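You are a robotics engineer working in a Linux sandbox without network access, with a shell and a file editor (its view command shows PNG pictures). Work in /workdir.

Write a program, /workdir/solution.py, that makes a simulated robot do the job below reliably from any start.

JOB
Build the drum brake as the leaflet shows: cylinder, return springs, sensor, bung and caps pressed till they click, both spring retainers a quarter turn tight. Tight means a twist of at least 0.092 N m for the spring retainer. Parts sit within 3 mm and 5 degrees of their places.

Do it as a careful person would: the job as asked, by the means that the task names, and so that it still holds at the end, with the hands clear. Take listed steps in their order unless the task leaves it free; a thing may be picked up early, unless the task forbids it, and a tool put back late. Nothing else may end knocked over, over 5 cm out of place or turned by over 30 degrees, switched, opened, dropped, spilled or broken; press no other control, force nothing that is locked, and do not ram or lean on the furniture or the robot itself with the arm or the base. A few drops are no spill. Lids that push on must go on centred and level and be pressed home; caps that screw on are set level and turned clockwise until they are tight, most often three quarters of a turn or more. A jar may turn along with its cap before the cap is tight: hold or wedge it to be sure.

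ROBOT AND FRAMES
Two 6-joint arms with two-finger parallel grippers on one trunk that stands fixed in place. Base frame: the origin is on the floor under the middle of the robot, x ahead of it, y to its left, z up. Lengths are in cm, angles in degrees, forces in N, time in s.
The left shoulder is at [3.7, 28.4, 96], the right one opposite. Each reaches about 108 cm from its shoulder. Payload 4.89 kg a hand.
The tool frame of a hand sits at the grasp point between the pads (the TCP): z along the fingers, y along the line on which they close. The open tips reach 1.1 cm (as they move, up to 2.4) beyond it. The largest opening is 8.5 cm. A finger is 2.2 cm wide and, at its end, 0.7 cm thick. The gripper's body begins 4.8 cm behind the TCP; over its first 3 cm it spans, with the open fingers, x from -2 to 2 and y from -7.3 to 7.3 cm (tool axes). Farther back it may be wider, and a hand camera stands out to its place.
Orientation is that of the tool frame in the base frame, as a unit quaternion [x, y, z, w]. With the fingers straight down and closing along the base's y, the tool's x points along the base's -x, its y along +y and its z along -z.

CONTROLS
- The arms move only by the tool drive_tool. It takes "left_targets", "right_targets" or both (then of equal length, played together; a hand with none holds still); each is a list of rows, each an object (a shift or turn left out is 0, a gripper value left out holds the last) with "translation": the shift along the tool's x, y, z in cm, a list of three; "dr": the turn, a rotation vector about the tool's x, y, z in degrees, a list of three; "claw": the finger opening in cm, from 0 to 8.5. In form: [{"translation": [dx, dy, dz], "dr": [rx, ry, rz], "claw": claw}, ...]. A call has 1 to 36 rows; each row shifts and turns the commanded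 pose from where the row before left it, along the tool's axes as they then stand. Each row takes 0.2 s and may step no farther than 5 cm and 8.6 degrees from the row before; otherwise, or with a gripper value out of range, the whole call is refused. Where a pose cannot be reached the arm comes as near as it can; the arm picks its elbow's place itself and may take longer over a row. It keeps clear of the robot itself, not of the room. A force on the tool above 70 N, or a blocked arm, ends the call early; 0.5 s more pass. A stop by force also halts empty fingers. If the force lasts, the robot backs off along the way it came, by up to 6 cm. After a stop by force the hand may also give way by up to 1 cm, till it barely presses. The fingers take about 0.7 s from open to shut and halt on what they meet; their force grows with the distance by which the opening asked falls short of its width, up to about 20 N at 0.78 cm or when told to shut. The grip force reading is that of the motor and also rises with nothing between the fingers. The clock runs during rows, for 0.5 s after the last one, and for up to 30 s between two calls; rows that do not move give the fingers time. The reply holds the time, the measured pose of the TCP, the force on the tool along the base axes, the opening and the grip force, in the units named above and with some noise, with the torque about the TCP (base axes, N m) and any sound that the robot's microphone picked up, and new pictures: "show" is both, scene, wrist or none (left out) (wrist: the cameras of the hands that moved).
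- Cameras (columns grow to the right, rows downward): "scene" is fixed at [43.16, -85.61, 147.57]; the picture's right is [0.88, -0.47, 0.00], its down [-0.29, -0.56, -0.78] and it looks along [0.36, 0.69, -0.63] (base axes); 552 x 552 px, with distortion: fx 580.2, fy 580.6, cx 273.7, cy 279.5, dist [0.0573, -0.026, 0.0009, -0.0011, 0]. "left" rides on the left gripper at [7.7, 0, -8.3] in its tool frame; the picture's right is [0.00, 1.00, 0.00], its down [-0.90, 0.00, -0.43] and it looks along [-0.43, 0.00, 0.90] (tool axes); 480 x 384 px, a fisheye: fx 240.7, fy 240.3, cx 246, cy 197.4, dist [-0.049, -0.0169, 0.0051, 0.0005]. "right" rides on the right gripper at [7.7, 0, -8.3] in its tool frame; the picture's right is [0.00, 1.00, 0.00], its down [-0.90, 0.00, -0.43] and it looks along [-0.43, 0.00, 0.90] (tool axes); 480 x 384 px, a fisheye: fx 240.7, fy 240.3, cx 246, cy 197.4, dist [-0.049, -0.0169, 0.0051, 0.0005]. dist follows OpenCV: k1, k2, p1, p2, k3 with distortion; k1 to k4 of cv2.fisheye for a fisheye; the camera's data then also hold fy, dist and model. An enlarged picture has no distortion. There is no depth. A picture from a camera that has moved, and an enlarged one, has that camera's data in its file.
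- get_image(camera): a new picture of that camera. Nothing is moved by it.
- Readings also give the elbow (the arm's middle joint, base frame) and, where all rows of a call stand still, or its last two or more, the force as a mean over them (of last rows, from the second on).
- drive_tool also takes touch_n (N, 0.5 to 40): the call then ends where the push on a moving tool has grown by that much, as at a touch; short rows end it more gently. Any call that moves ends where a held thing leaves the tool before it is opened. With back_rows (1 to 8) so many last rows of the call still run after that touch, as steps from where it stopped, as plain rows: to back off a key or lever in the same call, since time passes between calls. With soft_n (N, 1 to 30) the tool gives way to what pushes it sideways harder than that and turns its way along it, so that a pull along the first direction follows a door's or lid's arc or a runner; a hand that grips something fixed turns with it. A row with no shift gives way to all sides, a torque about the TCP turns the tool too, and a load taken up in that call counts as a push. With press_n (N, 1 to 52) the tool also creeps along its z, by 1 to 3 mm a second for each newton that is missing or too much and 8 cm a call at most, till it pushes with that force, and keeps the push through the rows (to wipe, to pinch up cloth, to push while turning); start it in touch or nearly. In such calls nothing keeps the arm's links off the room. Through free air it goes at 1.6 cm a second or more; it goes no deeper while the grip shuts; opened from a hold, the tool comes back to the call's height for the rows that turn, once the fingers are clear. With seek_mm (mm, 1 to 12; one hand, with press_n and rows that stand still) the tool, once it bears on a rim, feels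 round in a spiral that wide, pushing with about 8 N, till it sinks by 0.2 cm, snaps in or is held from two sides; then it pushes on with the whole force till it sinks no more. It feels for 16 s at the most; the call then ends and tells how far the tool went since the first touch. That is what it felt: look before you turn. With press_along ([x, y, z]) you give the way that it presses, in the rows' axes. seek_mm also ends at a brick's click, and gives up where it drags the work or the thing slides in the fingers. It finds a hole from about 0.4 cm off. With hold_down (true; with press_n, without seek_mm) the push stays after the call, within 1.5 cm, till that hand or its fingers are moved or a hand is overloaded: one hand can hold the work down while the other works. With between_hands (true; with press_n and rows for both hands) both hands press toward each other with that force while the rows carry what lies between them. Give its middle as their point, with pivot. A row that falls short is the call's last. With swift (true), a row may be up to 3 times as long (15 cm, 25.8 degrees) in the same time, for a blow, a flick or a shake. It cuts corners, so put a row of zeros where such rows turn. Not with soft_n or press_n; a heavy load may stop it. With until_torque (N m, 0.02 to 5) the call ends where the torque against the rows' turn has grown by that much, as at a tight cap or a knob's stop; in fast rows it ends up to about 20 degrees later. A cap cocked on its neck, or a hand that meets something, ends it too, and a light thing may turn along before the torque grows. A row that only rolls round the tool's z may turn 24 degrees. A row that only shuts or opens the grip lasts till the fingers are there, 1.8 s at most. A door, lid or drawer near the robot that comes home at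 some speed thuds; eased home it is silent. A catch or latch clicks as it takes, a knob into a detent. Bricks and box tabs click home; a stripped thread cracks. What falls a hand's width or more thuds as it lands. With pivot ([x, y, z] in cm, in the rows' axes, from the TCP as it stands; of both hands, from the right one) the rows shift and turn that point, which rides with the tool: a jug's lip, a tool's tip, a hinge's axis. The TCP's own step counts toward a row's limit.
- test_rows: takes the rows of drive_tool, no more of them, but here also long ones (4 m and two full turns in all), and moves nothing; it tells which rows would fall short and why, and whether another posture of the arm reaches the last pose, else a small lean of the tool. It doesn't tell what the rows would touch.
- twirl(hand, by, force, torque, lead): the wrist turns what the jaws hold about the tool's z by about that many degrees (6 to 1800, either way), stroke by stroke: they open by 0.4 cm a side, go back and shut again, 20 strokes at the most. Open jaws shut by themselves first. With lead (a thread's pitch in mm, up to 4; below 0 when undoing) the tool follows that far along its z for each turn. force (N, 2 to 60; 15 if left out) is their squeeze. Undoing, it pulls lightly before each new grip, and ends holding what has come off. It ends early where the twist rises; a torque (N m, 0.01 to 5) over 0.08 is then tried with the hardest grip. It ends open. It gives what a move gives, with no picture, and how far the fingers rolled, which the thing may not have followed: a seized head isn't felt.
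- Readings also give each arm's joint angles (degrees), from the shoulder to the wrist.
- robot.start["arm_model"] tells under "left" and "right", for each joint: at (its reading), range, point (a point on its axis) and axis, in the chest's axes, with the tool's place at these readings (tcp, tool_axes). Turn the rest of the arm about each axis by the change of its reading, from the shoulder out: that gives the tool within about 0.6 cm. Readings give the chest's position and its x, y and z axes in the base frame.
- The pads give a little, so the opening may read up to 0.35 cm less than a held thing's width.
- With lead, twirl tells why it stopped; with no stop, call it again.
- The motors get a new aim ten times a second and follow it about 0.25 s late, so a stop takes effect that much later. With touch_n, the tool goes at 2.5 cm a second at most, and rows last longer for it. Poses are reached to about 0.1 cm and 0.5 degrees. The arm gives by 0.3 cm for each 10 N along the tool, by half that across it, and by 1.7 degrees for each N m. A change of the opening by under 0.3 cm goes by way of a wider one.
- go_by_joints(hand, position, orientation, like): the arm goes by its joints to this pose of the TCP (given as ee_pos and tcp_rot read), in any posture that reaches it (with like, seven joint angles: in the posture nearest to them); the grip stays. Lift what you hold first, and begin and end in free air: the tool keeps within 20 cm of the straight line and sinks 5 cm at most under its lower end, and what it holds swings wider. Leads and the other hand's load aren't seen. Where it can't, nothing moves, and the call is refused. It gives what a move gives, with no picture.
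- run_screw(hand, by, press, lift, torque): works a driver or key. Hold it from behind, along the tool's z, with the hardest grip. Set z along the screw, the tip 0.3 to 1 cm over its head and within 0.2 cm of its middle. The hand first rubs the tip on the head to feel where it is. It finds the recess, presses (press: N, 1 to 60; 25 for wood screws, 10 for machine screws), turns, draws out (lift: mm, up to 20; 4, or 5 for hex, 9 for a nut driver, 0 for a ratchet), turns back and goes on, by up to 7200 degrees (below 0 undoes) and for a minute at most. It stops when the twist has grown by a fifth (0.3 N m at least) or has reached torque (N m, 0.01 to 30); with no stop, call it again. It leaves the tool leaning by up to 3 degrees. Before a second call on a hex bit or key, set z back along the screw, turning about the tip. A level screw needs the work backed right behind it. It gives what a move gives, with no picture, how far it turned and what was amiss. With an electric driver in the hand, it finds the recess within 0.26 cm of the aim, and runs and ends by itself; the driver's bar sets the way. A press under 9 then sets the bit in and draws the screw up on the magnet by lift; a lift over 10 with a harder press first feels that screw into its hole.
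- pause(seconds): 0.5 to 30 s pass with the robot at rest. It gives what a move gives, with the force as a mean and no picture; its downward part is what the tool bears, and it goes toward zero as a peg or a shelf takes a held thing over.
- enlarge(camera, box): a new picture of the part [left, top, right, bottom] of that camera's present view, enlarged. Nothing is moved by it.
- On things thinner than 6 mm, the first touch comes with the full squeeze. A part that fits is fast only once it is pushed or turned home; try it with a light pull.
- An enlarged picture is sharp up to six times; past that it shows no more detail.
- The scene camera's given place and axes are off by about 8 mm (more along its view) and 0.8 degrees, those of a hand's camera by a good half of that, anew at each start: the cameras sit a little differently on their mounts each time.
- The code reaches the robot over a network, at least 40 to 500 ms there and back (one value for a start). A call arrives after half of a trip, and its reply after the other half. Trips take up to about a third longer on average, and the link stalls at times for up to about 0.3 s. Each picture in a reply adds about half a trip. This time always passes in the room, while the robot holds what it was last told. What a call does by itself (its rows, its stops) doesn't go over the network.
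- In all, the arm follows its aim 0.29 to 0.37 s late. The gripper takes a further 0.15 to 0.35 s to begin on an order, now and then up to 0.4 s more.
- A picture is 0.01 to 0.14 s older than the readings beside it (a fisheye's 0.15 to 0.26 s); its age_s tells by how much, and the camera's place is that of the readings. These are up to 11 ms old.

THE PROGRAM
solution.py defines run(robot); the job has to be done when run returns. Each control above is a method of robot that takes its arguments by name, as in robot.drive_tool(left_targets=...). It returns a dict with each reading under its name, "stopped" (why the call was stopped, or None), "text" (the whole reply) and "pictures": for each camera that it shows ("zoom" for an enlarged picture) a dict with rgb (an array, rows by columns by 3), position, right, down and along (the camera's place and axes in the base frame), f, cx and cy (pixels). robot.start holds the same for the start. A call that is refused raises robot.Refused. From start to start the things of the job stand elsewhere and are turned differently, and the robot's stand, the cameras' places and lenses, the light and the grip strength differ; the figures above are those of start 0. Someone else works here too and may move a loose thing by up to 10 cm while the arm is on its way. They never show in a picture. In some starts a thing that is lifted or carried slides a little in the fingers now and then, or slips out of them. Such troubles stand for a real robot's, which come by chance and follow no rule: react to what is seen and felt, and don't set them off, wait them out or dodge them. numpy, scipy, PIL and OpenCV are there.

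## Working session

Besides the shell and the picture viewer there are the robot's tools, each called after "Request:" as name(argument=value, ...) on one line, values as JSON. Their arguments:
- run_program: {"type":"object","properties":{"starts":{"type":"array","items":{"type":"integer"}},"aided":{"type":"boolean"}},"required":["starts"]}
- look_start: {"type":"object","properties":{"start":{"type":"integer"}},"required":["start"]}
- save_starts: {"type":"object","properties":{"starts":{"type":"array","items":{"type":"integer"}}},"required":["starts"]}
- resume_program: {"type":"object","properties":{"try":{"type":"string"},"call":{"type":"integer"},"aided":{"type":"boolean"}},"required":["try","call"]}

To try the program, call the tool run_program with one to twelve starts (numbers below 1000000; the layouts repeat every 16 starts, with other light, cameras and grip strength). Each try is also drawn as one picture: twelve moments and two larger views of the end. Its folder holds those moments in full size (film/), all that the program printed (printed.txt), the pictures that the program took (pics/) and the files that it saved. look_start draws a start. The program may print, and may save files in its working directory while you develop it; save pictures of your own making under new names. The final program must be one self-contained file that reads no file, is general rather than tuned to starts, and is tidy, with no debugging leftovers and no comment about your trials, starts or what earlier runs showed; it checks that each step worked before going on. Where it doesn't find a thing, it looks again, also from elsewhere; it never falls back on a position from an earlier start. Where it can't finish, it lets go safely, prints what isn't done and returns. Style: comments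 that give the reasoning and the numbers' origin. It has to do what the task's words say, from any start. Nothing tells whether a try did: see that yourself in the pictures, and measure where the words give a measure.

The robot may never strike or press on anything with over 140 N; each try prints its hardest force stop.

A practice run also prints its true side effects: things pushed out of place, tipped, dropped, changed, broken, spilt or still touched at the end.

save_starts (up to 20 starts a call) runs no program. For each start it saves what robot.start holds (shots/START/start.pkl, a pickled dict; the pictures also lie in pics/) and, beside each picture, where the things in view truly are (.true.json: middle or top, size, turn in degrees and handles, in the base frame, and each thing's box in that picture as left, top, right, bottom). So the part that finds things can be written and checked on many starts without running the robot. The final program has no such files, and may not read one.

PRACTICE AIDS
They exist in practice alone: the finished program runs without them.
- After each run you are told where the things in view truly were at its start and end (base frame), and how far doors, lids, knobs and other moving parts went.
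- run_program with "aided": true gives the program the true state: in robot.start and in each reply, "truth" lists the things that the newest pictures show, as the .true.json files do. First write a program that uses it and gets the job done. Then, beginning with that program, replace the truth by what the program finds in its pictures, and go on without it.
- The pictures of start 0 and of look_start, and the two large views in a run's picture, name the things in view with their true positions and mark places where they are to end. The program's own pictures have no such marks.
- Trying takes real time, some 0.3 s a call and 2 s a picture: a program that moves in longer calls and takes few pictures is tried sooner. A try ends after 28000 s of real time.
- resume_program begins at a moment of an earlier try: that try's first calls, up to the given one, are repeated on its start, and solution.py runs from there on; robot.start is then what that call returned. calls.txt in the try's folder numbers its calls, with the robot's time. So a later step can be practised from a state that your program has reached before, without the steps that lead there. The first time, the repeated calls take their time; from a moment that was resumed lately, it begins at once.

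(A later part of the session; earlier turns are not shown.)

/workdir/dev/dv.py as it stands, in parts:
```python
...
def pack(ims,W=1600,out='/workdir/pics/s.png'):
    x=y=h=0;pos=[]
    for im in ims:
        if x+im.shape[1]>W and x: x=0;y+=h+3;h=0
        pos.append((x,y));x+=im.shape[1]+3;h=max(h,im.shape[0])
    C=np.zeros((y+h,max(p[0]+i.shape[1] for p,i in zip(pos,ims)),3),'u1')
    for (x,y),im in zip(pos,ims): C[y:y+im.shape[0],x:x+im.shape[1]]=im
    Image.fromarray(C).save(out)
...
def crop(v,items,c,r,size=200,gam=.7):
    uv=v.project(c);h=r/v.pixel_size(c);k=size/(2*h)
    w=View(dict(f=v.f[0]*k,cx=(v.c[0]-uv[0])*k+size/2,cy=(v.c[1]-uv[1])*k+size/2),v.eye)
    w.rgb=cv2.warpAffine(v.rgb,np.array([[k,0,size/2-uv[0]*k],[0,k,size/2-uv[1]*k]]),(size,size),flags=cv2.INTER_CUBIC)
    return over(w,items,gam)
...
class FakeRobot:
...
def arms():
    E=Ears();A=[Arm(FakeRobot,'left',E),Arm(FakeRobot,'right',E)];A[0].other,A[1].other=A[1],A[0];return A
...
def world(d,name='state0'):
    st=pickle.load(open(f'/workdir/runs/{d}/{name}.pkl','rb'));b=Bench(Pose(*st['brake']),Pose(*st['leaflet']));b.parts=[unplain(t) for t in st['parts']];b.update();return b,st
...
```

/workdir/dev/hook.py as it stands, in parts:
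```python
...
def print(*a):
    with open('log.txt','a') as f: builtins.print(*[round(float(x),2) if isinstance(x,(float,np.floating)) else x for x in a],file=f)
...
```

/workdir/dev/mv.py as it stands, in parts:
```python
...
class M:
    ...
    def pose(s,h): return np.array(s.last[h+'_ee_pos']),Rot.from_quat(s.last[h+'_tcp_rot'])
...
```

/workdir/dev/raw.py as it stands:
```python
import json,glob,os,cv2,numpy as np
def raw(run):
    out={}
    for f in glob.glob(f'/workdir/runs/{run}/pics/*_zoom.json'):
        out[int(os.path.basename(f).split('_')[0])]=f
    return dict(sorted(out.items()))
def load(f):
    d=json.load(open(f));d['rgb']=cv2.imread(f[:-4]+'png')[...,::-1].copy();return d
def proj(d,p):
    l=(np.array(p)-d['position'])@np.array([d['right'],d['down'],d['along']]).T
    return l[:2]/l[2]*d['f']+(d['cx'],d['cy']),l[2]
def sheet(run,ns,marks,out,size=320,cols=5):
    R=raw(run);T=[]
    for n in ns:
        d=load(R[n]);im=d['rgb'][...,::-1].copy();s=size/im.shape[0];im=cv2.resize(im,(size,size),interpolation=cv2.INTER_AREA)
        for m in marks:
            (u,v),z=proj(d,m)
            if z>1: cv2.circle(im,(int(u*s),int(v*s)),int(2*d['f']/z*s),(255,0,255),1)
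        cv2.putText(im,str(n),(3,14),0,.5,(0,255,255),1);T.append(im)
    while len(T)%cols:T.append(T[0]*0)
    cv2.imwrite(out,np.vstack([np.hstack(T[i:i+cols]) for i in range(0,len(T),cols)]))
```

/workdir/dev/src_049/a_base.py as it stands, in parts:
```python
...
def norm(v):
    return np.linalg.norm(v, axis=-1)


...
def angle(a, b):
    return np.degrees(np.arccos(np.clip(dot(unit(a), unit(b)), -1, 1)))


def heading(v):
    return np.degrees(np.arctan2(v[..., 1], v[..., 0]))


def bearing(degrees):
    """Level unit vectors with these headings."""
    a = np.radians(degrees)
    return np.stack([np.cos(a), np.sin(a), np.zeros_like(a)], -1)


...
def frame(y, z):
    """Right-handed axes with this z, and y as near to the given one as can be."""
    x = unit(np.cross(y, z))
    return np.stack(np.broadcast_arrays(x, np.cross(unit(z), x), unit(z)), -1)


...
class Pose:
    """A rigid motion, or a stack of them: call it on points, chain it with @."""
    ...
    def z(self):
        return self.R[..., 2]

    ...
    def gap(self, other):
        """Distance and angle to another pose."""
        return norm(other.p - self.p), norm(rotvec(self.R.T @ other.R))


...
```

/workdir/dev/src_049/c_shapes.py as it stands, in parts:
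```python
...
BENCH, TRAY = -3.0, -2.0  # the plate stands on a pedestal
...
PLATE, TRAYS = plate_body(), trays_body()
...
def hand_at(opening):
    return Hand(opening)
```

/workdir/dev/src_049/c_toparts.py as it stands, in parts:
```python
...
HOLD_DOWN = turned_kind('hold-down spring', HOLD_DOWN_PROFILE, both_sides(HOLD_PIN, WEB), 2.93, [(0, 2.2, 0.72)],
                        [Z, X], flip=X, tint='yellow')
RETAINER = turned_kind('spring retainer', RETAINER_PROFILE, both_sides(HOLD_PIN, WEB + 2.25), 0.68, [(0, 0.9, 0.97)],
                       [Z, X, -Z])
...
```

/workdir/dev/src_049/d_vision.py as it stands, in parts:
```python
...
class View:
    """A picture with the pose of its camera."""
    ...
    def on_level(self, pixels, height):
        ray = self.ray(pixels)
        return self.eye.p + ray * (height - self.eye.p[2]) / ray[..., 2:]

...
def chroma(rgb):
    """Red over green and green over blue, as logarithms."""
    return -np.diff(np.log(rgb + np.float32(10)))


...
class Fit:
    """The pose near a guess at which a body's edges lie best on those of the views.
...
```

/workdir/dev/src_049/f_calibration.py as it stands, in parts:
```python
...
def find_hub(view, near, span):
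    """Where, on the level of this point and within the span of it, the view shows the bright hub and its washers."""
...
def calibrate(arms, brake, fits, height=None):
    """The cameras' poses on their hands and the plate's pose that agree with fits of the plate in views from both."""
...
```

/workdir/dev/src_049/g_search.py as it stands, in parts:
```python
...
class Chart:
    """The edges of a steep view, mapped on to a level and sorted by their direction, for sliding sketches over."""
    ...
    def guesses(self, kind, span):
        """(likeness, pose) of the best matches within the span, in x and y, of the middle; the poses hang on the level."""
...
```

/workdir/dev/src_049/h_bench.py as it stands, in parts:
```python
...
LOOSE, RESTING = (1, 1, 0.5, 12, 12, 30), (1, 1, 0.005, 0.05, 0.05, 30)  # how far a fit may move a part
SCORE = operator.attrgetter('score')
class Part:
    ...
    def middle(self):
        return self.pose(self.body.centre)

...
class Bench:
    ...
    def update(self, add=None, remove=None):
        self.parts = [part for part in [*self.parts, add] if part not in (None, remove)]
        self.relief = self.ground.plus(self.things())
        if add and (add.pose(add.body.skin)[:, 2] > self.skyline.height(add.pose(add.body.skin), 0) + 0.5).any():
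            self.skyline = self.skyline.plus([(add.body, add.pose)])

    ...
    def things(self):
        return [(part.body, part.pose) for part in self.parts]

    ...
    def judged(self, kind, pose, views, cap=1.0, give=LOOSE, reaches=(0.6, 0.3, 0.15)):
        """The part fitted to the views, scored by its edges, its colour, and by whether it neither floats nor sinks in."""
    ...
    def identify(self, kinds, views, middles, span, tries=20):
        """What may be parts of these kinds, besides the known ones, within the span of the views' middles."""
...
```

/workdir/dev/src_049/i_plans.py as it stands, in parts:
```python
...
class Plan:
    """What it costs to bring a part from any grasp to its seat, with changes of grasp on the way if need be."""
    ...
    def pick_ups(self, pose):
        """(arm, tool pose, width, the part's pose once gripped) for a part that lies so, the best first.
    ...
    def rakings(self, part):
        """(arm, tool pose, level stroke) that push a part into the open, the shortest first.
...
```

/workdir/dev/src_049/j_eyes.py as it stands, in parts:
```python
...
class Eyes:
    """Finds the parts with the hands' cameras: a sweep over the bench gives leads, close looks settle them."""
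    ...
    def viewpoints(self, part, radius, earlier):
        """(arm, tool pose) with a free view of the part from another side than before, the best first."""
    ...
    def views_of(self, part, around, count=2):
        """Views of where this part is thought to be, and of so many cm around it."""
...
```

```bash
cd /workdir && sed -n 60,200p dev/dv.py | grep -n "^def " ; grep -n -A14 "^def arms\|^def world\|^def lws\|^def sub" dev/dv.py; cat dev/ev_peer.py; for s in 78 94 110 126; do ls -d runs/*_start$s; done; grep "^==" runs/*_start126/log.txt runs/*_start94/log.txt | cut -c1-90; grep -n -B1 -A16 "def plate_body" src/c_shapes.py
```

```text
21:def truth(s):
23:def lw(f):
25:def lws(pat): return [lw(f) for f in sorted(glob.glob('/workdir/runs/'+pat+'.pkl'))]
26:def tops(s):
31:def crop(v,items,c,r,size=200,gam=.7):
36:def label(im,t):
38:def scene(s):
46:def sub(f,a,b):
50:def arms():
52:def lw(f):
54:def unplain(t):
56:def world(d,name='state0'):
58:def sweep(d,st,b):
62:def rss():
84:def lws(pat): return [lw(f) for f in sorted(glob.glob('/workdir/runs/'+pat+'.pkl'))]
85-def tops(s):
86-    m,B=pickle.load(open('/workdir/dev/cal2.pkl','rb'))[s];vs=lws(f'01[12]_start{s}/*top*')
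87-    for v in vs: v.eye=v.tool@Pose(*m[v.name.endswith('right')])
88-    return vs,Pose(*B)
89-TN={'wheel cylinder':'wheel cylinder','brake piston':'piston','silver brake shoe':'silver shoe','blue brake shoe':'blue shoe','adjuster strut':'strut','yellow hold-down spring':'hold-down spring','handbrake lever':'lever','adjuster pawl':'pawl','white pivot cap':'pivot cap'}
90-def crop(v,items,c,r,size=200,gam=.7):
91-    uv=v.project(c);h=r/v.pixel_size(c);k=size/(2*h)
92-    w=View(dict(f=v.f[0]*k,cx=(v.c[0]-uv[0])*k+size/2,cy=(v.c[1]-uv[1])*k+size/2),v.eye)
93-    w.rgb=cv2.warpAffine(v.rgb,np.array([[k,0,size/2-uv[0]*k],[0,k,size/2-uv[1]*k]]),(size,size),flags=cv2.INTER_CUBIC)
94-    return over(w,items,gam)
95-def label(im,t):
96-    im=np.ascontiguousarray(im);cv2.putText(im,t,(2,11),0,.4,(255,255,255),3);cv2.putText(im,t,(2,11),0,.4,(200,0,0));return im
97-def scene(s):
98-    vs,B=tops(s)
--
105:def sub(f,a,b):
106-    f=glob.glob(f'/workdir/src/{f}*')[0];s=open(f).read();assert s.count(a)==1,(f,a,s.count(a));open(f,'w').write(s.replace(a,b))
107-class FakeRobot:
108-    start=pickle.load(open('/workdir/shots/0/start.pkl','rb'))
109:def arms():
110-    E=Ears();A=[Arm(FakeRobot,'left',E),Arm(FakeRobot,'right',E)];A[0].other,A[1].other=A[1],A[0];return A
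111-def lw(f):
112-    p=pickle.load(open(f,'rb'));v=View(p,Pose(*p['eye']));v.cast=p.get('cast');v.tool=Pose(*p['tool']);v.screens=[(hand_at(round(w,1)).body,Pose(a,b)) for w,a,b in p['hands']];v.name=os.path.basename(f)[:-4];return v
113-def unplain(t):
114-    p=Part(KINDS[t[0]],Pose(t[1],t[2]),t[3]);p.seated=t[4];return p
115:def world(d,name='state0'):
116-    st=pickle.load(open(f'/workdir/runs/{d}/{name}.pkl','rb'));b=Bench(Pose(*st['brake']),Pose(*st['leaflet']));b.parts=[unplain(t) for t in st['parts']];b.update();return b,st
117-def sweep(d,st,b):
118-    vs=(lws(d+'/*sweep*') or lws(d+'/*overview*'))[:12]
119-    for v in vs: v.cast=st['casts'][v.name.endswith('right')]
120-    return vs,[b.brake([-y*sd,x,BENCH+1.3]) for sd in(1,-1) for x,y in ((-9,13),(19,13),(19,32),(19,51),(-9,51),(-9,32))]
121-def rss():
from dv import *
log=lambda *a:None
A=arms();E=Eyes.__new__(Eyes);E.arms=A
for d,n in (('044_start105',-1),('044_start108',0),('044_start107',-6)):
  states=sorted(int(re.findall(r'state(\d+)',f)[0]) for f in glob.glob(f'/workdir/runs/{d}/state*'))
  b,st=world(d,f'state{states[n]}');E.bench=b;print(d,b.brake.p)
  for a in A: a.pose=a.home
  for az in range(50,321,20):
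    p=Part(HOLD_DOWN,Pose(b.brake.p+BENCH*Z+10.5*bearing(az)),0)
    arm,tool=next(E.viewpoints(p,p.body.radius+4.5,[]));eye=(tool@arm.mount).p;s=p.middle-eye;arm.pose=tool
    out=[]
    p=Part(RETAINER,Pose(b.brake.p+BENCH*Z+11.5*bearing(az)),0);vs=[]
    for i in range(2):
        a2,t2=next(E.viewpoints(p,p.body.radius+1.8,vs));v=View(a2.lens,t2@a2.mount);vs.append(v);s2=p.middle-v.eye.p;out.append(f'{(heading(-s2)-az+180)%360-180:.0f}/{90-angle(s2,-Z):.0f}/{norm(s2):.0f}')
    print(az,arm.name,f'az {(heading(-s)-az+180)%360-180:.0f} el {90-angle(s,-Z):.0f} d {norm(s):.0f} tilt {angle(tool.z,-Z):.0f}',out)
runs/041_start78
runs/043_start94
runs/045_start110
runs/047_start126
runs/047_start126/log.txt:== hold-down spring rest 0 pushed to [ 73.72 -14.69  74.04] r 11
runs/047_start126/log.txt:== pivot cap rest 0 pushed to [ 72.08 -13.89  74.04] r 11.53 az 
runs/047_start126/log.txt:== spring retainer rest 0 pushed to [ 69.17 -10.19  74.04] r 12.
runs/047_start126/log.txt:== sensor rest 0 pushed to [ 73.95 -14.98  74.04] r 11.1 az -126
runs/047_start126/log.txt:== END 1132 2913.6 cpu 328.01 MB 290
runs/043_start94/log.txt:== wheel cylinder 148 418.7 pic 69
runs/043_start94/log.txt:== piston 175 496.3 pic 75
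runs/043_start94/log.txt:== piston 209 593.3 pic 81
runs/043_start94/log.txt:== bung 264 756.4 pic 92
runs/043_start94/log.txt:== sensor 290 826.4 pic 98
runs/043_start94/log.txt:== blue shoe 317 903.0 pic 104
runs/043_start94/log.txt:== silver shoe 340 966.0 pic 110
runs/043_start94/log.txt:== strut 366 1039.1 pic 116
runs/043_start94/log.txt:== red return spring 391 1103.8 pic 122
runs/043_start94/log.txt:== green return spring 441 1239.4 pic 140
runs/043_start94/log.txt:== hold-down spring 464 1297.4 pic 146
runs/043_start94/log.txt:== hold-down spring 489 1366.3 pic 152
runs/043_start94/log.txt:== spring retainer 515 1430.7 pic 158
runs/043_start94/log.txt:== spring retainer 560 1517.2 pic 164
runs/043_start94/log.txt:== pawl 604 1605.1 pic 170
runs/043_start94/log.txt:== lever 627 1667.7 pic 176
runs/043_start94/log.txt:== pivot cap 652 1737.1 pic 182
runs/043_start94/log.txt:== pivot cap 675 1796.1 pic 188
runs/043_start94/log.txt:== END 710 1881.5 cpu 113.65 MB 275
26-
27:def plate_body():
28-    slot = Slab(arc((0, 0), 12.15, 0, 360)[:-1], -0.4, 0, [(*BUNG_HOLE, 0.67)])
29-    slot.loops.append(np.array([(-1.25, -0.63), (-1.25, 0.63), (1.25, 0.63), (1.25, -0.63)]) + SLOT)
30-    cable = [(-3.9, -5.0, 0.3), (-2.2, -5.9, 0.55), (0, -6.2, 0.7), (1.9, -5.8, 0.8), (3.3, -4.9, 0.8)]
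31-    return Body([
32-        slot, ring(0, 0, -0.4, 0.6, 12.15, PLATE_RADIUS - 0.04), rod((0, 0, 0), (0, 0, HUB_TOP), 1.2),
33-        *[ring(x, y, 0, 0.22, 0.27, 0.53) for x in (-1.7, 1.7) for y in (-1.7, 1.7)],
34-        *[Slab(sided(band(10.17, 11.5, -80, 66), side), 0, PADS) for side in (1, -1)],
35-        *[peg(*mirrored(HOLD_PIN, side), 0, 5.2, 0.2) for side in (1, -1)],
36-        ring(*BOSS, 0, 1.15, 0.475, 0.98), Box((-1.2, 1.2), (-10.4, -8.4), (0, 2.85)),
37-        rod((*CABLE_POST, 0), (*CABLE_POST, WEB), 0.6), peg(*CABLE_POST, WEB, 3.52, 0.24),
38-        *[rod(a, b, 0.3) for a, b in zip(cable, cable[1:])]], step=0.2)
39-
40-
41-def trays_body():
42-    """The two trays that are screwed down beside the plate, with their rests and sockets."""
43-    rests = [(-40.5, 10.8, 0.4, 0.7, 1.12), (-34.5, 10.8, 0.4, 0.7, 1.12), (-41.8, 5, 0.4, 0.7, 1.12),
```

```bash
cd /workdir && ./dv <<'E'
import raw as RW
run='049_start142';R=RW.raw(run)
calls=[l.split() for l in open(f'/workdir/runs/{run}/calls.txt')];en=[int(c[0]) for c in calls if c[-1]=='enlarge'];M=dict(zip(R,en));print(len(en),len(R),[(n,M[n]) for n in (575,577,580,582,584,586)])
S=pickle.load(open('/workdir/shots/142/start.pkl','rb'));FakeRobot.start=S;pickle.dump(S,open('/workdir/dev/start142.pkl','wb'))
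A=arms();b,st=world('043_start94','state515');print(b.brake.p,heading(b.brake.R[:,0]))
def mk(n,arm,mount=None):
    d=RW.load(R[n]);eye=Pose(d['position'],frame(d['down'],d['along']));tool=eye@arm.given.inv;v=View(d,tool@(mount or arm.mount));v.tool=tool;v.cast=arm.cast;v.screens=[(hand_at(8.5).body,tool)];return v
for a in A:a.given=a.mount
ns=list(R)[1:15];fits=[]
for i,n in enumerate(ns):
    a=A[i//7];v=mk(n,a);hub=find_hub(v,b.brake.p,4)
    if hub is None: print(n,'none');continue
    f=Fit(PLATE,Pose(hub,b.brake.R),[v],(0.9,.4,.15,.08),most=900);print(n,round(f.score,2),end=' ');fits+=[(a,v,f)]*int(f.score>.4)
m,br=calibrate(A,b.brake,fits,b.brake.p[2]);print(br.p,[a.mount.gap(m[a]) for a in A])
for a in A:a.mount=m[a]
sw=list(R)[15:27];print(sw)
for a,own in zip(A,(sw[:6],sw[6:])): a.cast=np.median([chroma(RW.load(R[n])['rgb'][::9,::9]) for n in own],(0,1,2))
st.update(mounts=[(a.mount.p,a.mount.R) for a in A],casts=[a.cast for a in A],brake=(br.p,br.R),given=[(a.given.p,a.given.R) for a in A])
print([(p.kind.name,p.middle,round(p.pose.z[2],2)) for p in b.parts if not p.seated])
pickle.dump(st,open(f'/workdir/runs/{run}/state{M[577]}.pkl','wb'))
E
```

```text
438 438 [(575, 517), (577, 519), (580, 522), (582, 524), (584, 526), (586, 528)]
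[80.493 -5.997 77.032] -90.08484746362984
8 0.63 10 0.6 13 0.6 15 0.62 18 0.6 20 0.63 23 0.78 27 0.58 30 0.63 32 0.57 35 0.7 38 0.57 40 0.59 43 0.77 [80.466 -6.031 77.032] [(0.8434519958183645, 0.41162680286235676), (0.5668249439762522, 0.47181782153113644)]
[53, 55, 58, 60, 63, 65, 70, 72, 75, 77, 79, 82]
[('lever', array([107.992, -33.996,  74.601]), 1.0), ('pawl', array([ 90.417, -40.8  ,  75.361]), 0.98), ('spring retainer', array([ 73.679, -19.5  ,  74.475]), 1.0), ('pivot cap', array([100.825, -52.392,  74.524]), 1.0), ('pivot cap', array([ 78.814, -46.011,  75.518]), 1.0), ('spring retainer', array([ 66.295, -34.363,  75.023]), 0.62)]
```

```bash
cd /workdir && cat > dev/w142.py <<'E'
from dv import *
import raw as RW
log=lambda *a:None
run='049_start142';R=RW.raw(run)
FakeRobot.start=pickle.load(open('/workdir/shots/142/start.pkl','rb'));A=arms();b,st=world(run,'state519')
for a,m,c,g in zip(A,st['mounts'],st['casts'],st['given']): a.mount=Pose(*m);a.cast=c;a.given=Pose(*g);a.pose=a.home;a.outmost=a.side*b.brake.p[1]+77
b.update(remove=[p for p in b.parts if p.kind is RETAINER and p.middle[1]>-25][0])
def mk(n,arm):
    d=RW.load(R[n]);eye=Pose(d['position'],frame(d['down'],d['along']));tool=eye@arm.given.inv;v=View(d,tool@arm.mount);v.tool=tool;v.cast=arm.cast;v.screens=[(hand_at(8.5).body,tool)];return v
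E=Eyes.__new__(Eyes);E.arms=A;E.bench=b
T=Part(RETAINER,Pose([72.2,-11.9,b.level]),1)
E
./dv <<'E'
from w142 import *
ims=[]
for n in (695,792,794,936,1046,1048,1110,1166,1168):
    best=None
    for a in A:
        v=mk(n,a);f=Fit(PLATE,b.brake,[v],(0.15,),b.things(),(b.brake,np.eye(3),(.01,)*6),most=900)
        if not best or f.score>best[0]: best=f.score,a,v
    _,a,v=best
    mid=v.on_level([240,240],b.level+1)
    L=sorted(b.identify([RETAINER],[v],[mid],(4.5,4.5)),key=SCORE,reverse=True)
    j=b.judged(RETAINER,T.pose,[v]);f=Fit(RETAINER.body,T.pose,[v],(.6,.3,.15),b.fixed,(T.pose,np.eye(3),RESTING),most=120)
    ch=Chart(v,mid,8,b.fixed+b.things(),b.off_limits);g=[(round(s,2),round(norm(p(RETAINER.body.centre)-T.middle),1)) for s,p in ch.guesses(RETAINER,(4.5,4.5))]
    print(n,a.name,[(round(p.score,2),round(norm(p.middle-T.middle),1)) for p in L[:4]],'judged',round(j.score,2),j.middle,'fit',round(f.score,2),round(f.seen,2),round(f.weakest,2),g)
    ims.append(crop(v,[(RETAINER.body,f.pose),(PLATE,b.brake)],T.middle,3,300,.5))
pack(ims)
P=Plan(RETAINER,b.brake@RETAINER.seats[0],A,b)
print([ (a.name,t.z,s) for a,t,s in itertools.islice(P.rakings(T),3)])
print([ (a.name,t.z) for a,t,*_ in itertools.islice(P.pick_ups(T.pose),3)])
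E
```

```text
695 left [] judged 0.57 [ 72.175 -11.975  74.527] fit 0.58 0.66 0.59 []
792 left [] judged 0.6 [ 72.289 -11.982  74.447] fit 0.6 0.49 0.61 []
794 left [(0.39, 0.1), (0.39, 0.1)] judged 0.5 [ 72.216 -11.892  74.482] fit 0.52 0.6 0.53 [(0.35, 0.8)]
936 right [(0.49, 0.2), (0.49, 0.0), (0.25, 0.7), (0.22, 0.6)] judged 0.45 [ 72.255 -11.891  74.451] fit 0.51 0.64 0.52 [(0.45, 0.8), (0.37, 0.8)]
1046 left [] judged 0.59 [ 72.297 -12.016  74.459] fit 0.59 0.5 0.6 []
1048 left [(0.25, 0.7), (0.23, 0.7)] judged 0.49 [ 72.188 -11.904  74.477] fit 0.54 0.65 0.55 [(0.35, 0.8)]
1110 left [] judged 0.52 [ 72.34  -11.987  74.407] fit 0.55 0.47 0.56 []
1166 left [] judged 0.53 [ 72.252 -12.005  74.491] fit 0.61 0.46 0.63 []
1168 left [(0.41, 0.2), (0.37, 0.0)] judged 0.56 [ 72.16  -11.981  74.54 ] fit 0.55 0.65 0.56 [(0.36, 0.8)]
[]
[]
```

View /workdir/pics/s.png

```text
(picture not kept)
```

```bash
cd /workdir && sed -n 1,60p src/e_arm.py; grep -n -A48 "^class Relief" src/*.py | cut -d- -f3-; sed -n 140,216p src/d_vision.py
```

```text
# ---------------------------------------------------------------------------- the arms

class Relief:
    """The height of everything on the bench over a millimetre grid."""

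    LOW, SHAPE = np.array([30, -90]), (1100, 1800)

    def __init__(self, heights):
        self.maps = {0: heights}  # by the margin that is kept round things; in hundredths of a cm

    @classmethod
    def level(cls, height):
        return cls(np.full(cls.SHAPE, round(100 * height), np.int16))

    def cells(self, points):
        return tuple(np.clip((points[..., i] - self.LOW[i]) * 10, 0, self.SHAPE[i] - 1).astype(int) for i in (0, 1))

    def plus(self, things):
        heights = self.maps[0].copy()
        for body, pose in things:
            points = pose(body.shell)
            np.maximum.at(heights, self.cells(points), (100 * points[:, 2]).astype(np.int16))
        return Relief(heights)

    def height(self, points, margin=0.1):
        cells = round(10 * margin)
        if cells not in self.maps:
            square = int(0.42 * cells)  # squares and crosses add up to an octagon
            grown = cv2.dilate(self.maps[0], np.ones((2 * square + 1,) * 2, np.uint8))
            cross = cv2.getStructuringElement(cv2.MORPH_CROSS, (3, 3))
            self.maps[cells] = cv2.dilate(grown, cross, iterations=cells - square)
        return self.maps[cells][self.cells(points)] / 100

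    def gap(self, points, margin):
        """How far the points could sink before one comes down within the margin of something."""
        return (points[..., 2] - self.height(points, margin)).min(-1)

    def gaps(self, poses, points, margin):
        """The same for each of a long stack of poses."""
        return np.concatenate([[]] + [self.gap(some(points), margin) for some in poses.batches()])


class Hollows(Relief):
    """A relief and, on it, things by their true shapes, so that there is room under them. It is much slower."""

    def __init__(self, relief, things):
        super().__init__(relief.maps[0])
        self.things = things

    def gap(self, points, margin):
        nearest = np.min([body.distance(at.inv(points)).min(-1) for body, at in self.things], 0)
        return np.minimum(super().gap(points, margin), nearest - margin / 2 - 0.05)


DOWN = turn(Y, 180)
WIDE_OPEN = 8.5
REACH = 80.6  # upper arm and forearm make 81.7; a stretched arm is unsteady
ROLL = 168    # the last joint turns 175 degrees either way
src/e_arm.py:5:class Relief:
    """The height of everything on the bench over a millimetre grid."""

    LOW, SHAPE = np.array([30, -90]), (1100, 1800)

    def __init__(self, heights):
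        self.maps = {0: heights}  # by the margin that is kept round things; in hundredths of a cm

    @classmethod
    def level(cls, height):
        return cls(np.full(cls.SHAPE, round(100 * height), np.int16))

    def cells(self, points):
        return tuple(np.clip((points[..., i] - self.LOW[i]) * 10, 0, self.SHAPE[i] - 1).astype(int) for i in (0, 1))

    def plus(self, things):
        heights = self.maps[0].copy()
        for body, pose in things:
            points = pose(body.shell)
            np.maximum.at(heights, self.cells(points), (100 * points[:, 2]).astype(np.int16))
        return Relief(heights)

    def height(self, points, margin=0.1):
        cells = round(10 * margin)
        if cells not in self.maps:
            square = int(0.42 * cells)  # squares and crosses add up to an octagon
            grown = cv2.dilate(self.maps[0], np.ones((2 * square + 1,) * 2, np.uint8))
            cross = cv2.getStructuringElement(cv2.MORPH_CROSS, (3, 3))
            self.maps[cells] = cv2.dilate(grown, cross, iterations=cells - square)
        return self.maps[cells][self.cells(points)] / 100

    def gap(self, points, margin):
        """How far the points could sink before one comes down within the margin of something."""
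        return (points[..., 2] - self.height(points, margin)).min(-1)

    def gaps(self, poses, points, margin):
        """The same for each of a long stack of poses."""
        return np.concatenate([[]] + [self.gap(some(points), margin) for some in poses.batches()])


class Hollows(Relief):
    """A relief and, on it, things by their true shapes, so that there is room under them. It is much slower."""

    def __init__(self, relief, things):
        super().__init__(relief.maps[0])
        self.things = things

    def gap(self, points, margin):
        nearest = np.min([body.distance(at.inv(points)).min(-1) for body, at in self.things], 0)
            keep[keep] = ~other.hides(where.inv(points[keep]), where.inv(eye), 9)
        self.place, self.start = place[keep], points[keep]
        self.weight, self.across = (weight * norm(across))[keep], unit(across[keep])
        self.pixel = view.pixel_size(pose(body.centre))
        count = int(np.clip(reach / self.pixel, 4, 30))
        shifts = np.linspace(-reach, reach, 2 * count + 1)
        self.shift = np.tile(shifts[1:-1], (len(self.start), 1))
        self.strength = np.zeros_like(self.shift)
        if not keep.any():
            return
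        run = unit(view.project(self.start + 0.01 * direction[keep]) - view.project(self.start))
        doubled = np.c_[run[:, 1] ** 2 - run[:, 0] ** 2, -2 * run[:, 0] * run[:, 1]]
        field = view.sample(view.field, self.start[:, None] + shifts[:, None] * self.across[:, None])
        size = norm(field) + 1e-6
        profile = size * np.maximum(np.einsum('ijk,ik->ij', field, doubled) / size, 0) ** 3
        before, here, after = profile[:, :-2], profile[:, 1:-1], profile[:, 2:]
        peak = (here > before) & (here >= after)
        self.shift += peak * (after - before) / np.maximum(2 * here - before - after, 1e-6) * reach / count / 2
        self.strength = peak * here

    def match(self, pose, spread):
        """For each line: how far off the picture's edge is, how much that counts, and how well it is met."""
        spread = max(spread, 1.1 * self.pixel)
        off = self.shift - np.einsum('ij,ij->i', pose(self.place) - self.start, self.across)[:, None]
        near = np.exp(-0.5 * (off / spread) ** 2)
        clear = self.strength ** 2 / (1 + self.strength ** 2)
        pull = near * clear * np.sqrt(np.minimum(self.strength, 9))  # of two edges, prefer the stronger
        total = pull.sum(1)
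        return (pull * off).sum(1) / (total + 1e-9), self.weight * total / (total + 0.25), (near * clear).max(1)


class Fit:
    """The pose near a guess at which a body's edges lie best on those of the views.

    score is the share of the expected edges that the pictures show, weakest the same for the
    worst view, seen the share that nothing hides. belief is (pose, axes, give): a pose that is
    known beforehand, to within so many cm and degrees along and about these axes.
    """

    def __init__(self, body, pose, views, reaches=(0.4, 0.15, 0.08), screens=(), belief=None, most=200):
        for reach in reaches:
            self.probes = [Probes(body, pose, view, reach, screens, most) for view in views]
            for spread in np.geomspace(reach / 2, reach / 6, 5):
                pose = self.improved(body, pose, spread, belief)
        self.pose, self.centre = pose, body.centre
        met = np.array([p.match(pose, 0.03)[2] @ p.weight for p in self.probes])
        weight = np.array([p.weight.sum() for p in self.probes])
        self.score = met.sum() / (weight.sum() + 1)
        self.weakest = ((met + 3 * self.score) / (weight + 3)).min()
        self.seen = weight.sum() / sum(p.wanted for p in self.probes)

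    def misfit(self, pose):
        """Six numbers whose squares add up to how much worse the edges would lie at that pose."""
        off = np.r_[pose(self.centre) - self.pose(self.centre), np.radians(rotvec(pose.R @ self.pose.R.T))]
        return off @ np.linalg.cholesky(self.normal)

    def improved(self, body, pose, spread, belief):
        """One Gauss-Newton step; a little damping stills what the views leave open."""
        centre = pose(body.centre)
        normal = np.diag([0.1] * 3 + [0.02] * 3)
        target = np.zeros(6)
        for probes in self.probes:
            off, weight, _ = probes.match(pose, spread)
            rows = np.c_[probes.across, np.cross(pose(probes.place) - centre, probes.across)]
            normal += rows.T @ (rows * weight[:, None])
            target += rows.T @ (off * weight)
        self.normal = normal.copy()
        if belief:
            known, axes, give = belief
            # edge errors go together along an edge, so one sample counts as good to only 1 mm
            rows = np.kron(np.eye(2), axes.T) * (0.1 / np.r_[give[:3], np.radians(give[3:])])[:, None]
            off = np.r_[known(body.centre) - centre, np.radians(rotvec(known.R @ pose.R.T))]
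            normal += rows.T @ rows
            target += rows.T @ rows @ off
        step = np.linalg.solve(normal, target)
        return pose.turned(from_rotvec(np.degrees(step[3:])), centre).shifted(step[:3])
```

```bash
cd /workdir && grep -n -B3 -A62 "^def tip_reach" src/*.py | cut -d- -f3- | cut -c1-170; cat dev/t_rake.py 2>/dev/null | head -50; sed -n 1,135p src/c_toparts.py | grep -v "^$" | sed -n 1,112p
```

```text
CAMERA_CORNERS = (10, -1.5, -8.3), (10, 1.5, -8.3)


src/c_shapes.py:131:def tip_reach(opening):
    """How far the tips stand out beyond the TCP: the fingers swing on links of 5.7 cm."""
    return 2.4 - 5.715 + np.sqrt(5.715 ** 2 - (opening / 2 - 0.6) ** 2)


class Hand:
    """The gripper at some opening, in the tool's frame."""

    def __init__(self, opening):
        tip, half = tip_reach(opening), opening / 2

        def pair(wide, outer, first, last, inner=0.0):
            return [Box((-wide, wide), (s * (half + inner), s * (half + outer)), (tip - last, tip - first)) for s in (1, -1)]

        fingers = pair(PAD_HALF, 0.7, 0, 3.8) + pair(0.72, 1.2, 0.62, 1, 0.7) + pair(0.72, 1.33, 1, 3.9, 0.7)
        rest = pair(1.5, 2.9, 3.9, 6.5) + [
            Box((-2, 2), (-half - 4, half + 4), (-5.5, tip - 6.3)), Box((-2, 2), (-7.3, 7.3), (-9.5, -5.5)),
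            Box((-5.5, 4), (-4, 4), (-14, -8.3)), Box((4, 10), (-1.5, 1.5), (-11.5, -8.3))]
        self.whole = Body(fingers + rest)
        self.body = Body(fingers + rest[:-2])  # what may stand in a camera's way
        self.fingers, self.rest = surface(fingers, 0.38), surface(rest, 1.2)
        self.corners = surface(fingers, 9)


@functools.lru_cache(maxsize=None)
def hand_at(opening):
    return Hand(opening)
def rake_test(robot):
    ears=Ears();arms=[Arm(robot,'left',ears),Arm(robot,'right',ears)];arms[0].other,arms[1].other=arms[1],arms[0]
    F=Fitter(arms);F.eyes.take_stock();b=F.bench;rng=np.random.default_rng(START)
    for kind in (HOLD_DOWN,CAP,RETAINER,SENSOR,HOLD_DOWN,CAP,RETAINER,BUNG):
      try:
        TAG[0]=kind.name.replace(' ','')[:7]
        plan=Plan(kind,b.brake@kind.seats[0],arms,b);F.last=None;F.tried=[]
        part=max(b.loose(kind),key=lambda p:norm(p.middle-b.brake.p));arm=F.pick(part,plan)
        held=Grasps(kind,[arm.hold.inv],[arm.width],[0]);lv=held.leaving[...,0];ok=np.flatnonzero(np.isfinite(lv.min(1)));rest=rng.choice(ok)
        tool=kind.lying(kind.rests[rest])@kind.turns[lv[rest].argmin()]@arm.hold.inv;tool=tool.shifted(max(.16-tip_height(tool,arm.width+SLACK),0)*Z)
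        depth=rng.uniform(11.6,12.8)+(kind is HOLD_DOWN and rest==0);hand=hand_at(WIDE_OPEN);sp=b.hollows();got=None
        for _ in range(400):
            out=bearing(rng.uniform(55,305));at=b.brake.p+BENCH*Z;T=Pose(at+16*out,turn(Z,rng.uniform(0,360)))@tool
            if not np.isfinite(plan.efforts(stacked([T]),arm.width)[arms.index(arm),0]) or b.relief.gap(T(arm.hold(kind.body.skin)),1)<-.1: continue
            for a,up in itertools.product(arms,(1,-1)):
                R=frame(up*Z,sight_line(heading(-out),33));P=Pose(at+(depth+.4)*out+.3*Z-R@(0,-up*4.95,tip_reach(8.5)),R);P0=P.shifted((18.7-depth)*out)
                path=stacked([P.toward(P0,s) for s in np.linspace(0,1,6)]+[P0.advanced(-7)])
                if np.isfinite(a.strain(path,b.relief)).all() and sp.gaps(path,np.vstack([hand.fingers,hand.rest]),.3).min()>.05: got=a,P,P0
            if got: break
        if not got: print('no place');F.free_hands();continue
        arm.travel(T.shifted(2*Z),b.skyline);arm.move(T.shifted(-.05*Z),pace=.2,touch_n=3);F.release(arm);arm.park(b.skyline)
        a,P,P0=got;a.travel(P0.advanced(-7),b.skyline,claw=8.5);a.move(P0,P,pace=.4,touch_n=5);a.move(a.pose.advanced(-7),pace=1)
        part.pose=part.pose.shifted(rng.uniform(-4,4,3)*(1,1,0));F.last=part;F.tried=[]
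        pickle.dump(state(F.eyes),open(f'state{ROBOT.n}.pkl','wb'))
        print('==',kind.name,'rest',rest,'pushed to',at+depth*out,'r',depth,'az',heading(out),ROBOT.n,'pic',_N[0])
        for i in range(4):
            try:
                p=F.eyes.find(kind,F.last);print('   at r',norm((p.middle-b.brake.p)[:2]));arm=F.pick(p,plan);print('   PICKED');break
            except Trouble as t: print('  !!',t);F.free_hands()
        else: print('   GAVE UP');continue
        F.free_hands();F.eyes.find(kind,F.last)
      except (Trouble,Missing) as t: print('   FAILED',t);F.free_hands()
      if ROBOT.n>520: break
if START in RAKE: _run=rake_test
# ---------------------------------------------------------------------------- the parts
class Grip:
    """Two opposite faces of a part, width apart across the closing way, that the pads meet along the line from a to b."""
    def __init__(self, a, b, closing, width, cost=0.0):
        self.a, self.b, self.closing = np.array(a, float), np.array(b, float), unit(closing)
        self.width, self.cost = width, cost
class Kind:
    """A kind of part. It goes into a seat against its own z, and is guided over the last depth cm.
    ups are the directions, in its own frame, that can point up when it lies on a level.
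    """
    def __init__(self, name, body, seats, depth, grips, ups, flip=None, tint=None, clicks=False):
        self.name, self.body, self.seats, self.depth, self.grips = name, body, seats, depth, grips
        self.rests, self.tint, self.clicks = [swing(up, Z) for up in ups], tint, clicks
        self.round = len(body.solids) == 1
        self.bar = body.high[0] > 5 * body.high[1]
        # the turns that leave the part looking the same
        spins = [Pose(R=turn(Z, a)) for a in range(0, 360, 15 if self.round else 360)]
        self.turns = spins + ([] if flip is None else [s @ Pose().turned(turn(flip, 180), body.centre) for s in spins])
    def balance(self):
        middle = self.body.core.mean(0)
        return middle * Z if self.round else middle
    def lying(self, rest):
        """The pose of the part on the level z = 0, with its middle over the origin."""
        return Pose(-np.r_[(rest @ self.body.centre)[:2], (self.body.skin @ rest[2]).min()], rest)
    def oddness(self, pose):
        """What is taken off a score where the part would not lie the usual way up. Round bars lie anyhow."""
        tilt = angle(np.array([same.R for same in self.turns]) @ self.rests[0][2], pose.R[2]).min()
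        return 0.0 if self.bar else np.interp(tilt, (8, 25), (0, 0.1))
    def like(self, pose, other):
        """Of the poses that look like this one, the nearest to the other."""
        best = min((pose @ t for t in self.turns), key=lambda same: same.gap(other)[1])
        return Pose(best.p, swing(other.z, best.z) @ other.R) if self.round else best
    def offset(self, pose, other):
        """How far a part's middle is from where the other pose has it, and by how much it is turned."""
        return norm(pose(self.body.centre) - other(self.body.centre)), self.like(pose, other).gap(other)[1]
    def alike(self, pose, other, length, degrees):
        return norm(pose(self.body.centre) - other(self.body.centre)) < length and self.offset(pose, other)[1] < degrees
def turned_kind(name, profile, seats, depth, bands, ups, **more):
    """A round part. It is gripped across one of its bands or, where there is no room for that, from end to end."""
    body = Body([Turned(profile)])
    grips = [Grip((0, 0, low), (0, 0, high), Y, 2 * radius, *cost) for low, high, radius, *cost in bands]
    grips.append(Grip(body.centre - 0.2 * X, body.centre + 0.2 * X, Z, body.high[2] - body.low[2], cost=4))
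    return Kind(name, body, seats, depth, grips, ups, **more)
def round_grips(first, last, radius, height=0.0):
    """Grips from all sides of a round bar along x."""
    return [Grip((first, 0, height), (last, 0, height), turn(X, roll) @ Y, 2 * radius) for roll in range(0, 180, 15)]
def flat_grips(a, b, width):
    """Grips on a strip of the pawl or the lever: by its edges, the same for one that lies on its back, by its faces."""
    a, b = np.array([(*a, 1.03), (*b, 1.03)])
    across = np.cross(Z, b - a)
    return [Grip(a, b, across, width), Grip(a - 0.24 * Z, b - 0.24 * Z, across, width, cost=4), Grip(a, b, Z, 0.32)]
def boss_grips(*places):
    """Grips from all sides of the bosses of a pawl or a lever that lies on its back."""
    return [Grip((*at, 0.05), (*at, 0.85), way, 1.6, cost=1) for at in places for way in bearing(np.arange(0, 180, 45))]
def shoe_grips(side):
    """From the web's inner edge across to the lining; or, where that edge is covered, on the rim alone."""
    grips = []
    for degrees in range(-58, 47, 4):
        out = bearing(degrees) * (side, 1, 1)
        grips += [Grip(9.05 * out + 1.2 * Z, 9.05 * out + 2.4 * Z, out, 4.7),
                  Grip(11.05 * out + 2.3 * Z, 11.05 * out + 3.5 * Z, out, 0.7, cost=3)]
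    return grips
def both_sides(place, height):
    return [Pose((*mirrored(place, side), height)) for side in (-1, 1)]
def rolls(*degrees):
    return [turn(X, roll) @ Z for roll in degrees]
def shoe_kind(name, side, tint):
    return Kind(name, shoe_body(side), [Pose(PADS * Z)], 3.3, shoe_grips(side), [Z, -Z], tint=tint)
def spring_kind(tint, coil, hole):
    return Kind(f'{tint} return spring', spring_body(coil, hole[0]), [Pose((0, hole[1], WEB + 0.55))], 0.82,
                round_grips(-coil, coil, 0.52), rolls(80, 40, 130, 180), flip=Z, tint=tint, clicks=True)
CYLINDER = Kind('wheel cylinder', cylinder_body(), [Pose((*SLOT, -0.7))], 0.7,
                round_grips(-2.6, 2.6, 1.35, 2.9) + [Grip((0, -1.2, 2.9), (0, 1.2, 2.9), X, 5.2, cost=1)],
                [Z, (0, 0.99, 0.16), X], flip=Z, clicks=True)
PISTON = turned_kind('piston', PISTON_PROFILE, [Pose((2.5 * s, SLOT[1], 2.18), turn(Y, 90 * s)) for s in (-1, 1)], 2.0,
                     [(0.11, 1.15, 1.3)], [(0.98, 0, 0.18), Z, -Z], tint='black')
BUNG = turned_kind('bung', BUNG_PROFILE, [Pose((*BUNG_HOLE, -0.69))], 0.69, [(1.1, 2.2, 0.65), (0.1, 0.69, 0.65, 2)],
                   [Z, (0.96, 0, -0.27), (0.85, 0, 0.52), -Z], clicks=True)
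SENSOR = turned_kind('sensor', SENSOR_PROFILE, [Pose((*BOSS, 1.15 - 1.42))], 1.42, [(1.45, 3.05, 0.79)],
                     [Z, X, -Z], tint='orange', clicks=True)
SHOES = shoe_kind('blue shoe', 1, 'blue'), shoe_kind('silver shoe', -1, None)
STRUT = Kind('strut', strut_body(), [Pose((0, STRUT_PIN[1], WEB + 0.15))], 1.58, round_grips(-3.3, 5.4, 0.49),
             [up - 0.05 * X for up in rolls(0, 45, -45, 90)], flip=X, tint='yellow')
RED_SPRING, GREEN_SPRING = spring_kind('red', 4.8, RED_HOLE), spring_kind('green', 3.47, GREEN_HOLE)
HOLD_DOWN = turned_kind('hold-down spring', HOLD_DOWN_PROFILE, both_sides(HOLD_PIN, WEB), 2.93, [(0, 2.2, 0.72)],
                        [Z, X], flip=X, tint='yellow')
RETAINER = turned_kind('spring retainer', RETAINER_PROFILE, both_sides(HOLD_PIN, WEB + 2.25), 0.68, [(0, 0.9, 0.97)],
                       [Z, X, -Z])
PAWL = Kind('pawl', pawl_body(), [Pose(WEB * Z)], 1.91,
            flat_grips((-7.2, 3.0), (-8.4, 4.8), 1.55) + flat_grips((-5.32, 1.46), (-3.55, 1.5), 0.83) + boss_grips((-8.4, 4.8)),
            [(-0.09, 0.16, 0.98), (-0.62, -0.79, 0), (0.82, 0.57, 0), -Z], tint='yellow')
LEVER = Kind('lever', lever_body(), [Pose(WEB * Z)], 1.91,
             flat_grips(CABLE_POST, (6.83, 1.1), 1.42) + flat_grips((6.83, 1.1), PIVOT_PIN, 1.42) + boss_grips(CABLE_POST, PIVOT_PIN),
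             [Z, (0.86, -0.44, -0.26), (-0.87, 0.44, 0.22), -Z])
# The pawl's cap comes second: it holds the pawl down, and nothing should shake it afterwards.
CAP = turned_kind('pivot cap', CAP_PROFILE, both_sides(PIVOT_PIN, WEB + 1.28)[::-1], 0.64, [(0, 0.9, 0.74)],
                  [Z, X, -Z], clicks=True)
# In the leaflet's order.
KINDS = [CYLINDER, PISTON, BUNG, SENSOR, *SHOES, STRUT, RED_SPRING, GREEN_SPRING, HOLD_DOWN, RETAINER, PAWL, LEVER, CAP]
```

```bash
cd /workdir && ./dv <<'E'
sub('j_',"""        poor = 6 * hidden + abs(angle""","""        poor = (20 if under_plate[:, :, 0].mean() > 0.7 else 6) * hidden + abs(angle""")
sub('j_',"""        places = self.bench.brake.p + BENCH * Z + 10.5 * bearing(np.arange(60, 301, 40) + offset)
        views = [view for place in places for view in self.views_of(Part(HOLD_DOWN, Pose(place), 0), 4.5, count=1)]
        return self.bench.identify([kind], views, places + Z, (4.5, 4.5))
""","""        plate = self.bench.brake.p
        for place in plate + BENCH * Z + 10.5 * bearing(np.arange(60, 301, 40) + offset):
            views = self.views_of(Part(HOLD_DOWN, Pose(place), 0), 4.5, count=1)
            yield from (lead for lead in self.bench.identify([kind], views, [place + Z], (4.5, 4.5)) if lead.middle[2] < plate[2])
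""")
sub('i_',"""        for stroke, tilt, side, up in itertools.product(sorted(strokes, key=norm), (35, 47, 55, 60), (1, -1), (1, -1)):""",
"""        for past, stroke, tilt, side, up in itertools.product((0.15, -0.15), sorted(strokes, key=norm), (35, 47, 55, 60), (1, -1), (1, -1)):""")
sub('i_',"* way + 0.15 * inward","* way + past * inward")
E
./dv <<'E'
from w142 import *
for az in range(50,321,30):
    p=Part(HOLD_DOWN,Pose(b.brake.p+BENCH*Z+10.5*bearing(az)),0)
    arm,tool=next(E.viewpoints(p,p.body.radius+4.5,[]));eye=(tool@arm.mount).p;s=p.middle-eye;arm.pose=tool
    out=[]
    p=Part(RETAINER,Pose(b.brake.p+BENCH*Z+10.2*bearing(az)),0);vs=[]
    for i in range(2):
        a2,t2=next(E.viewpoints(p,p.body.radius+1.8,vs));v=View(a2.lens,t2@a2.mount);vs.append(v);s2=p.middle-v.eye.p;out.append(f'{(heading(-s2)-az+180)%360-180:.0f}/{90-angle(s2,-Z):.0f}/{norm(s2):.0f}')
    print(az,arm.name,f'az {(heading(-s)-az+180)%360-180:.0f} el {90-angle(s,-Z):.0f} d {norm(s):.0f} tilt {angle(tool.z,-Z):.0f}',out)
P=Plan(RETAINER,b.brake@RETAINER.seats[0],A,b)
t=time.time();print([ (a.name,t.z,s) for a,t,s in itertools.islice(P.rakings(T),3)],time.time()-t)
E
```

```text
50 left az 30 el 25 d 17 tilt 60 ['30/25/22', '50/25/22']
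80 left az 0 el 25 d 17 tilt 60 ['0/25/22', '40/25/22']
110 left az -10 el 25 d 17 tilt 60 ['-10/25/22', '30/25/22']
140 left az -20 el 25 d 17 tilt 60 ['-20/25/22', '40/25/22']
170 left az -10 el 25 d 17 tilt 60 ['-10/25/22', '30/25/22']
200 left az -40 el 25 d 17 tilt 60 ['-20/25/22', '40/25/22']
230 left az -30 el 25 d 17 tilt 60 ['-30/25/22', '30/25/22']
260 right az 0 el 38 d 17 tilt 47 ['0/25/22', '-40/25/22']
290 right az -10 el 38 d 17 tilt 48 ['-30/25/22', '-10/25/22']
320 right az -40 el 38 d 17 tilt 47 ['-40/25/22', '-40/25/22']
[('left', array([ 0.663,  0.557, -0.5  ]), array([-7.071,  8.426,  0.   ])), ('right', array([ 0.663,  0.557, -0.5  ]), array([-7.071,  8.426,  0.   ])), ('right', array([ 0.663,  0.557, -0.5  ]), array([-7.071,  8.426,  0.   ]))] 4.1989428997039795
```

```bash
cd /workdir && ./dv <<'E'
sub('j_',"10.5 * bearing(np.arange(60","10.2 * bearing(np.arange(60")
sub('j_',"Part(HOLD_DOWN, Pose(place), 0), 4.5, count=1)","Part(RETAINER, Pose(place), 0), 4.8, count=1)")
E
./dv <<'E'
from w142 import *
for az in range(50,321,10):
    p=Part(RETAINER,Pose(b.brake.p+BENCH*Z+10.2*bearing(az)),0)
    arm,tool=next(E.viewpoints(p,p.body.radius+4.8,[]));eye=(tool@arm.mount).p;s=p.middle-eye;arm.pose=tool
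    print(az,arm.name,f'az {(heading(-s)-az+180)%360-180:.0f} el {90-angle(s,-Z):.0f} d {norm(s):.0f} tilt {angle(tool.z,-Z):.0f}',end=' | ')
E
./build dev "('049_start142',519)" pawl; sed -i '1s/^/LIMIT=2100;/' solution.py; cat solution.py
```

```text
50 left az 30 el 25 d 22 tilt 60 | 60 left az 20 el 25 d 22 tilt 60 | 70 left az 10 el 25 d 22 tilt 60 | 80 left az 0 el 25 d 22 tilt 60 | 90 left az -10 el 25 d 22 tilt 60 | 100 left az -20 el 25 d 22 tilt 60 | 110 left az -30 el 25 d 22 tilt 60 | 120 left az -40 el 25 d 22 tilt 60 | 130 left az -30 el 25 d 22 tilt 60 | 140 left az -20 el 25 d 22 tilt 60 | 150 left az -30 el 25 d 22 tilt 60 | 160 left az -20 el 25 d 22 tilt 60 | 170 left az -30 el 25 d 22 tilt 60 | 180 left az -20 el 25 d 22 tilt 60 | 190 left az -30 el 25 d 22 tilt 60 | 200 left az -20 el 25 d 22 tilt 60 | 210 left az -30 el 25 d 22 tilt 60 | 220 left az -40 el 25 d 22 tilt 60 | 230 left az -30 el 25 d 22 tilt 60 | 240 left az -40 el 25 d 22 tilt 60 | 250 left az -30 el 25 d 22 tilt 61 | 260 right az -40 el 25 d 22 tilt 60 | 270 right az -30 el 25 d 22 tilt 60 | 280 right az -20 el 25 d 22 tilt 61 | 290 right az -30 el 25 d 22 tilt 61 | 300 right az -20 el 25 d 22 tilt 60 | 310 right az -30 el 25 d 22 tilt 60 | 320 right az -40 el 25 d 22 tilt 60 | LIMIT=2100;RESUME=('049_start142',519);STOP='pawl'
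exec(open('/workdir/dev/hook.py').read())
exec(open('/workdir/dev/t_build.py').read())
```

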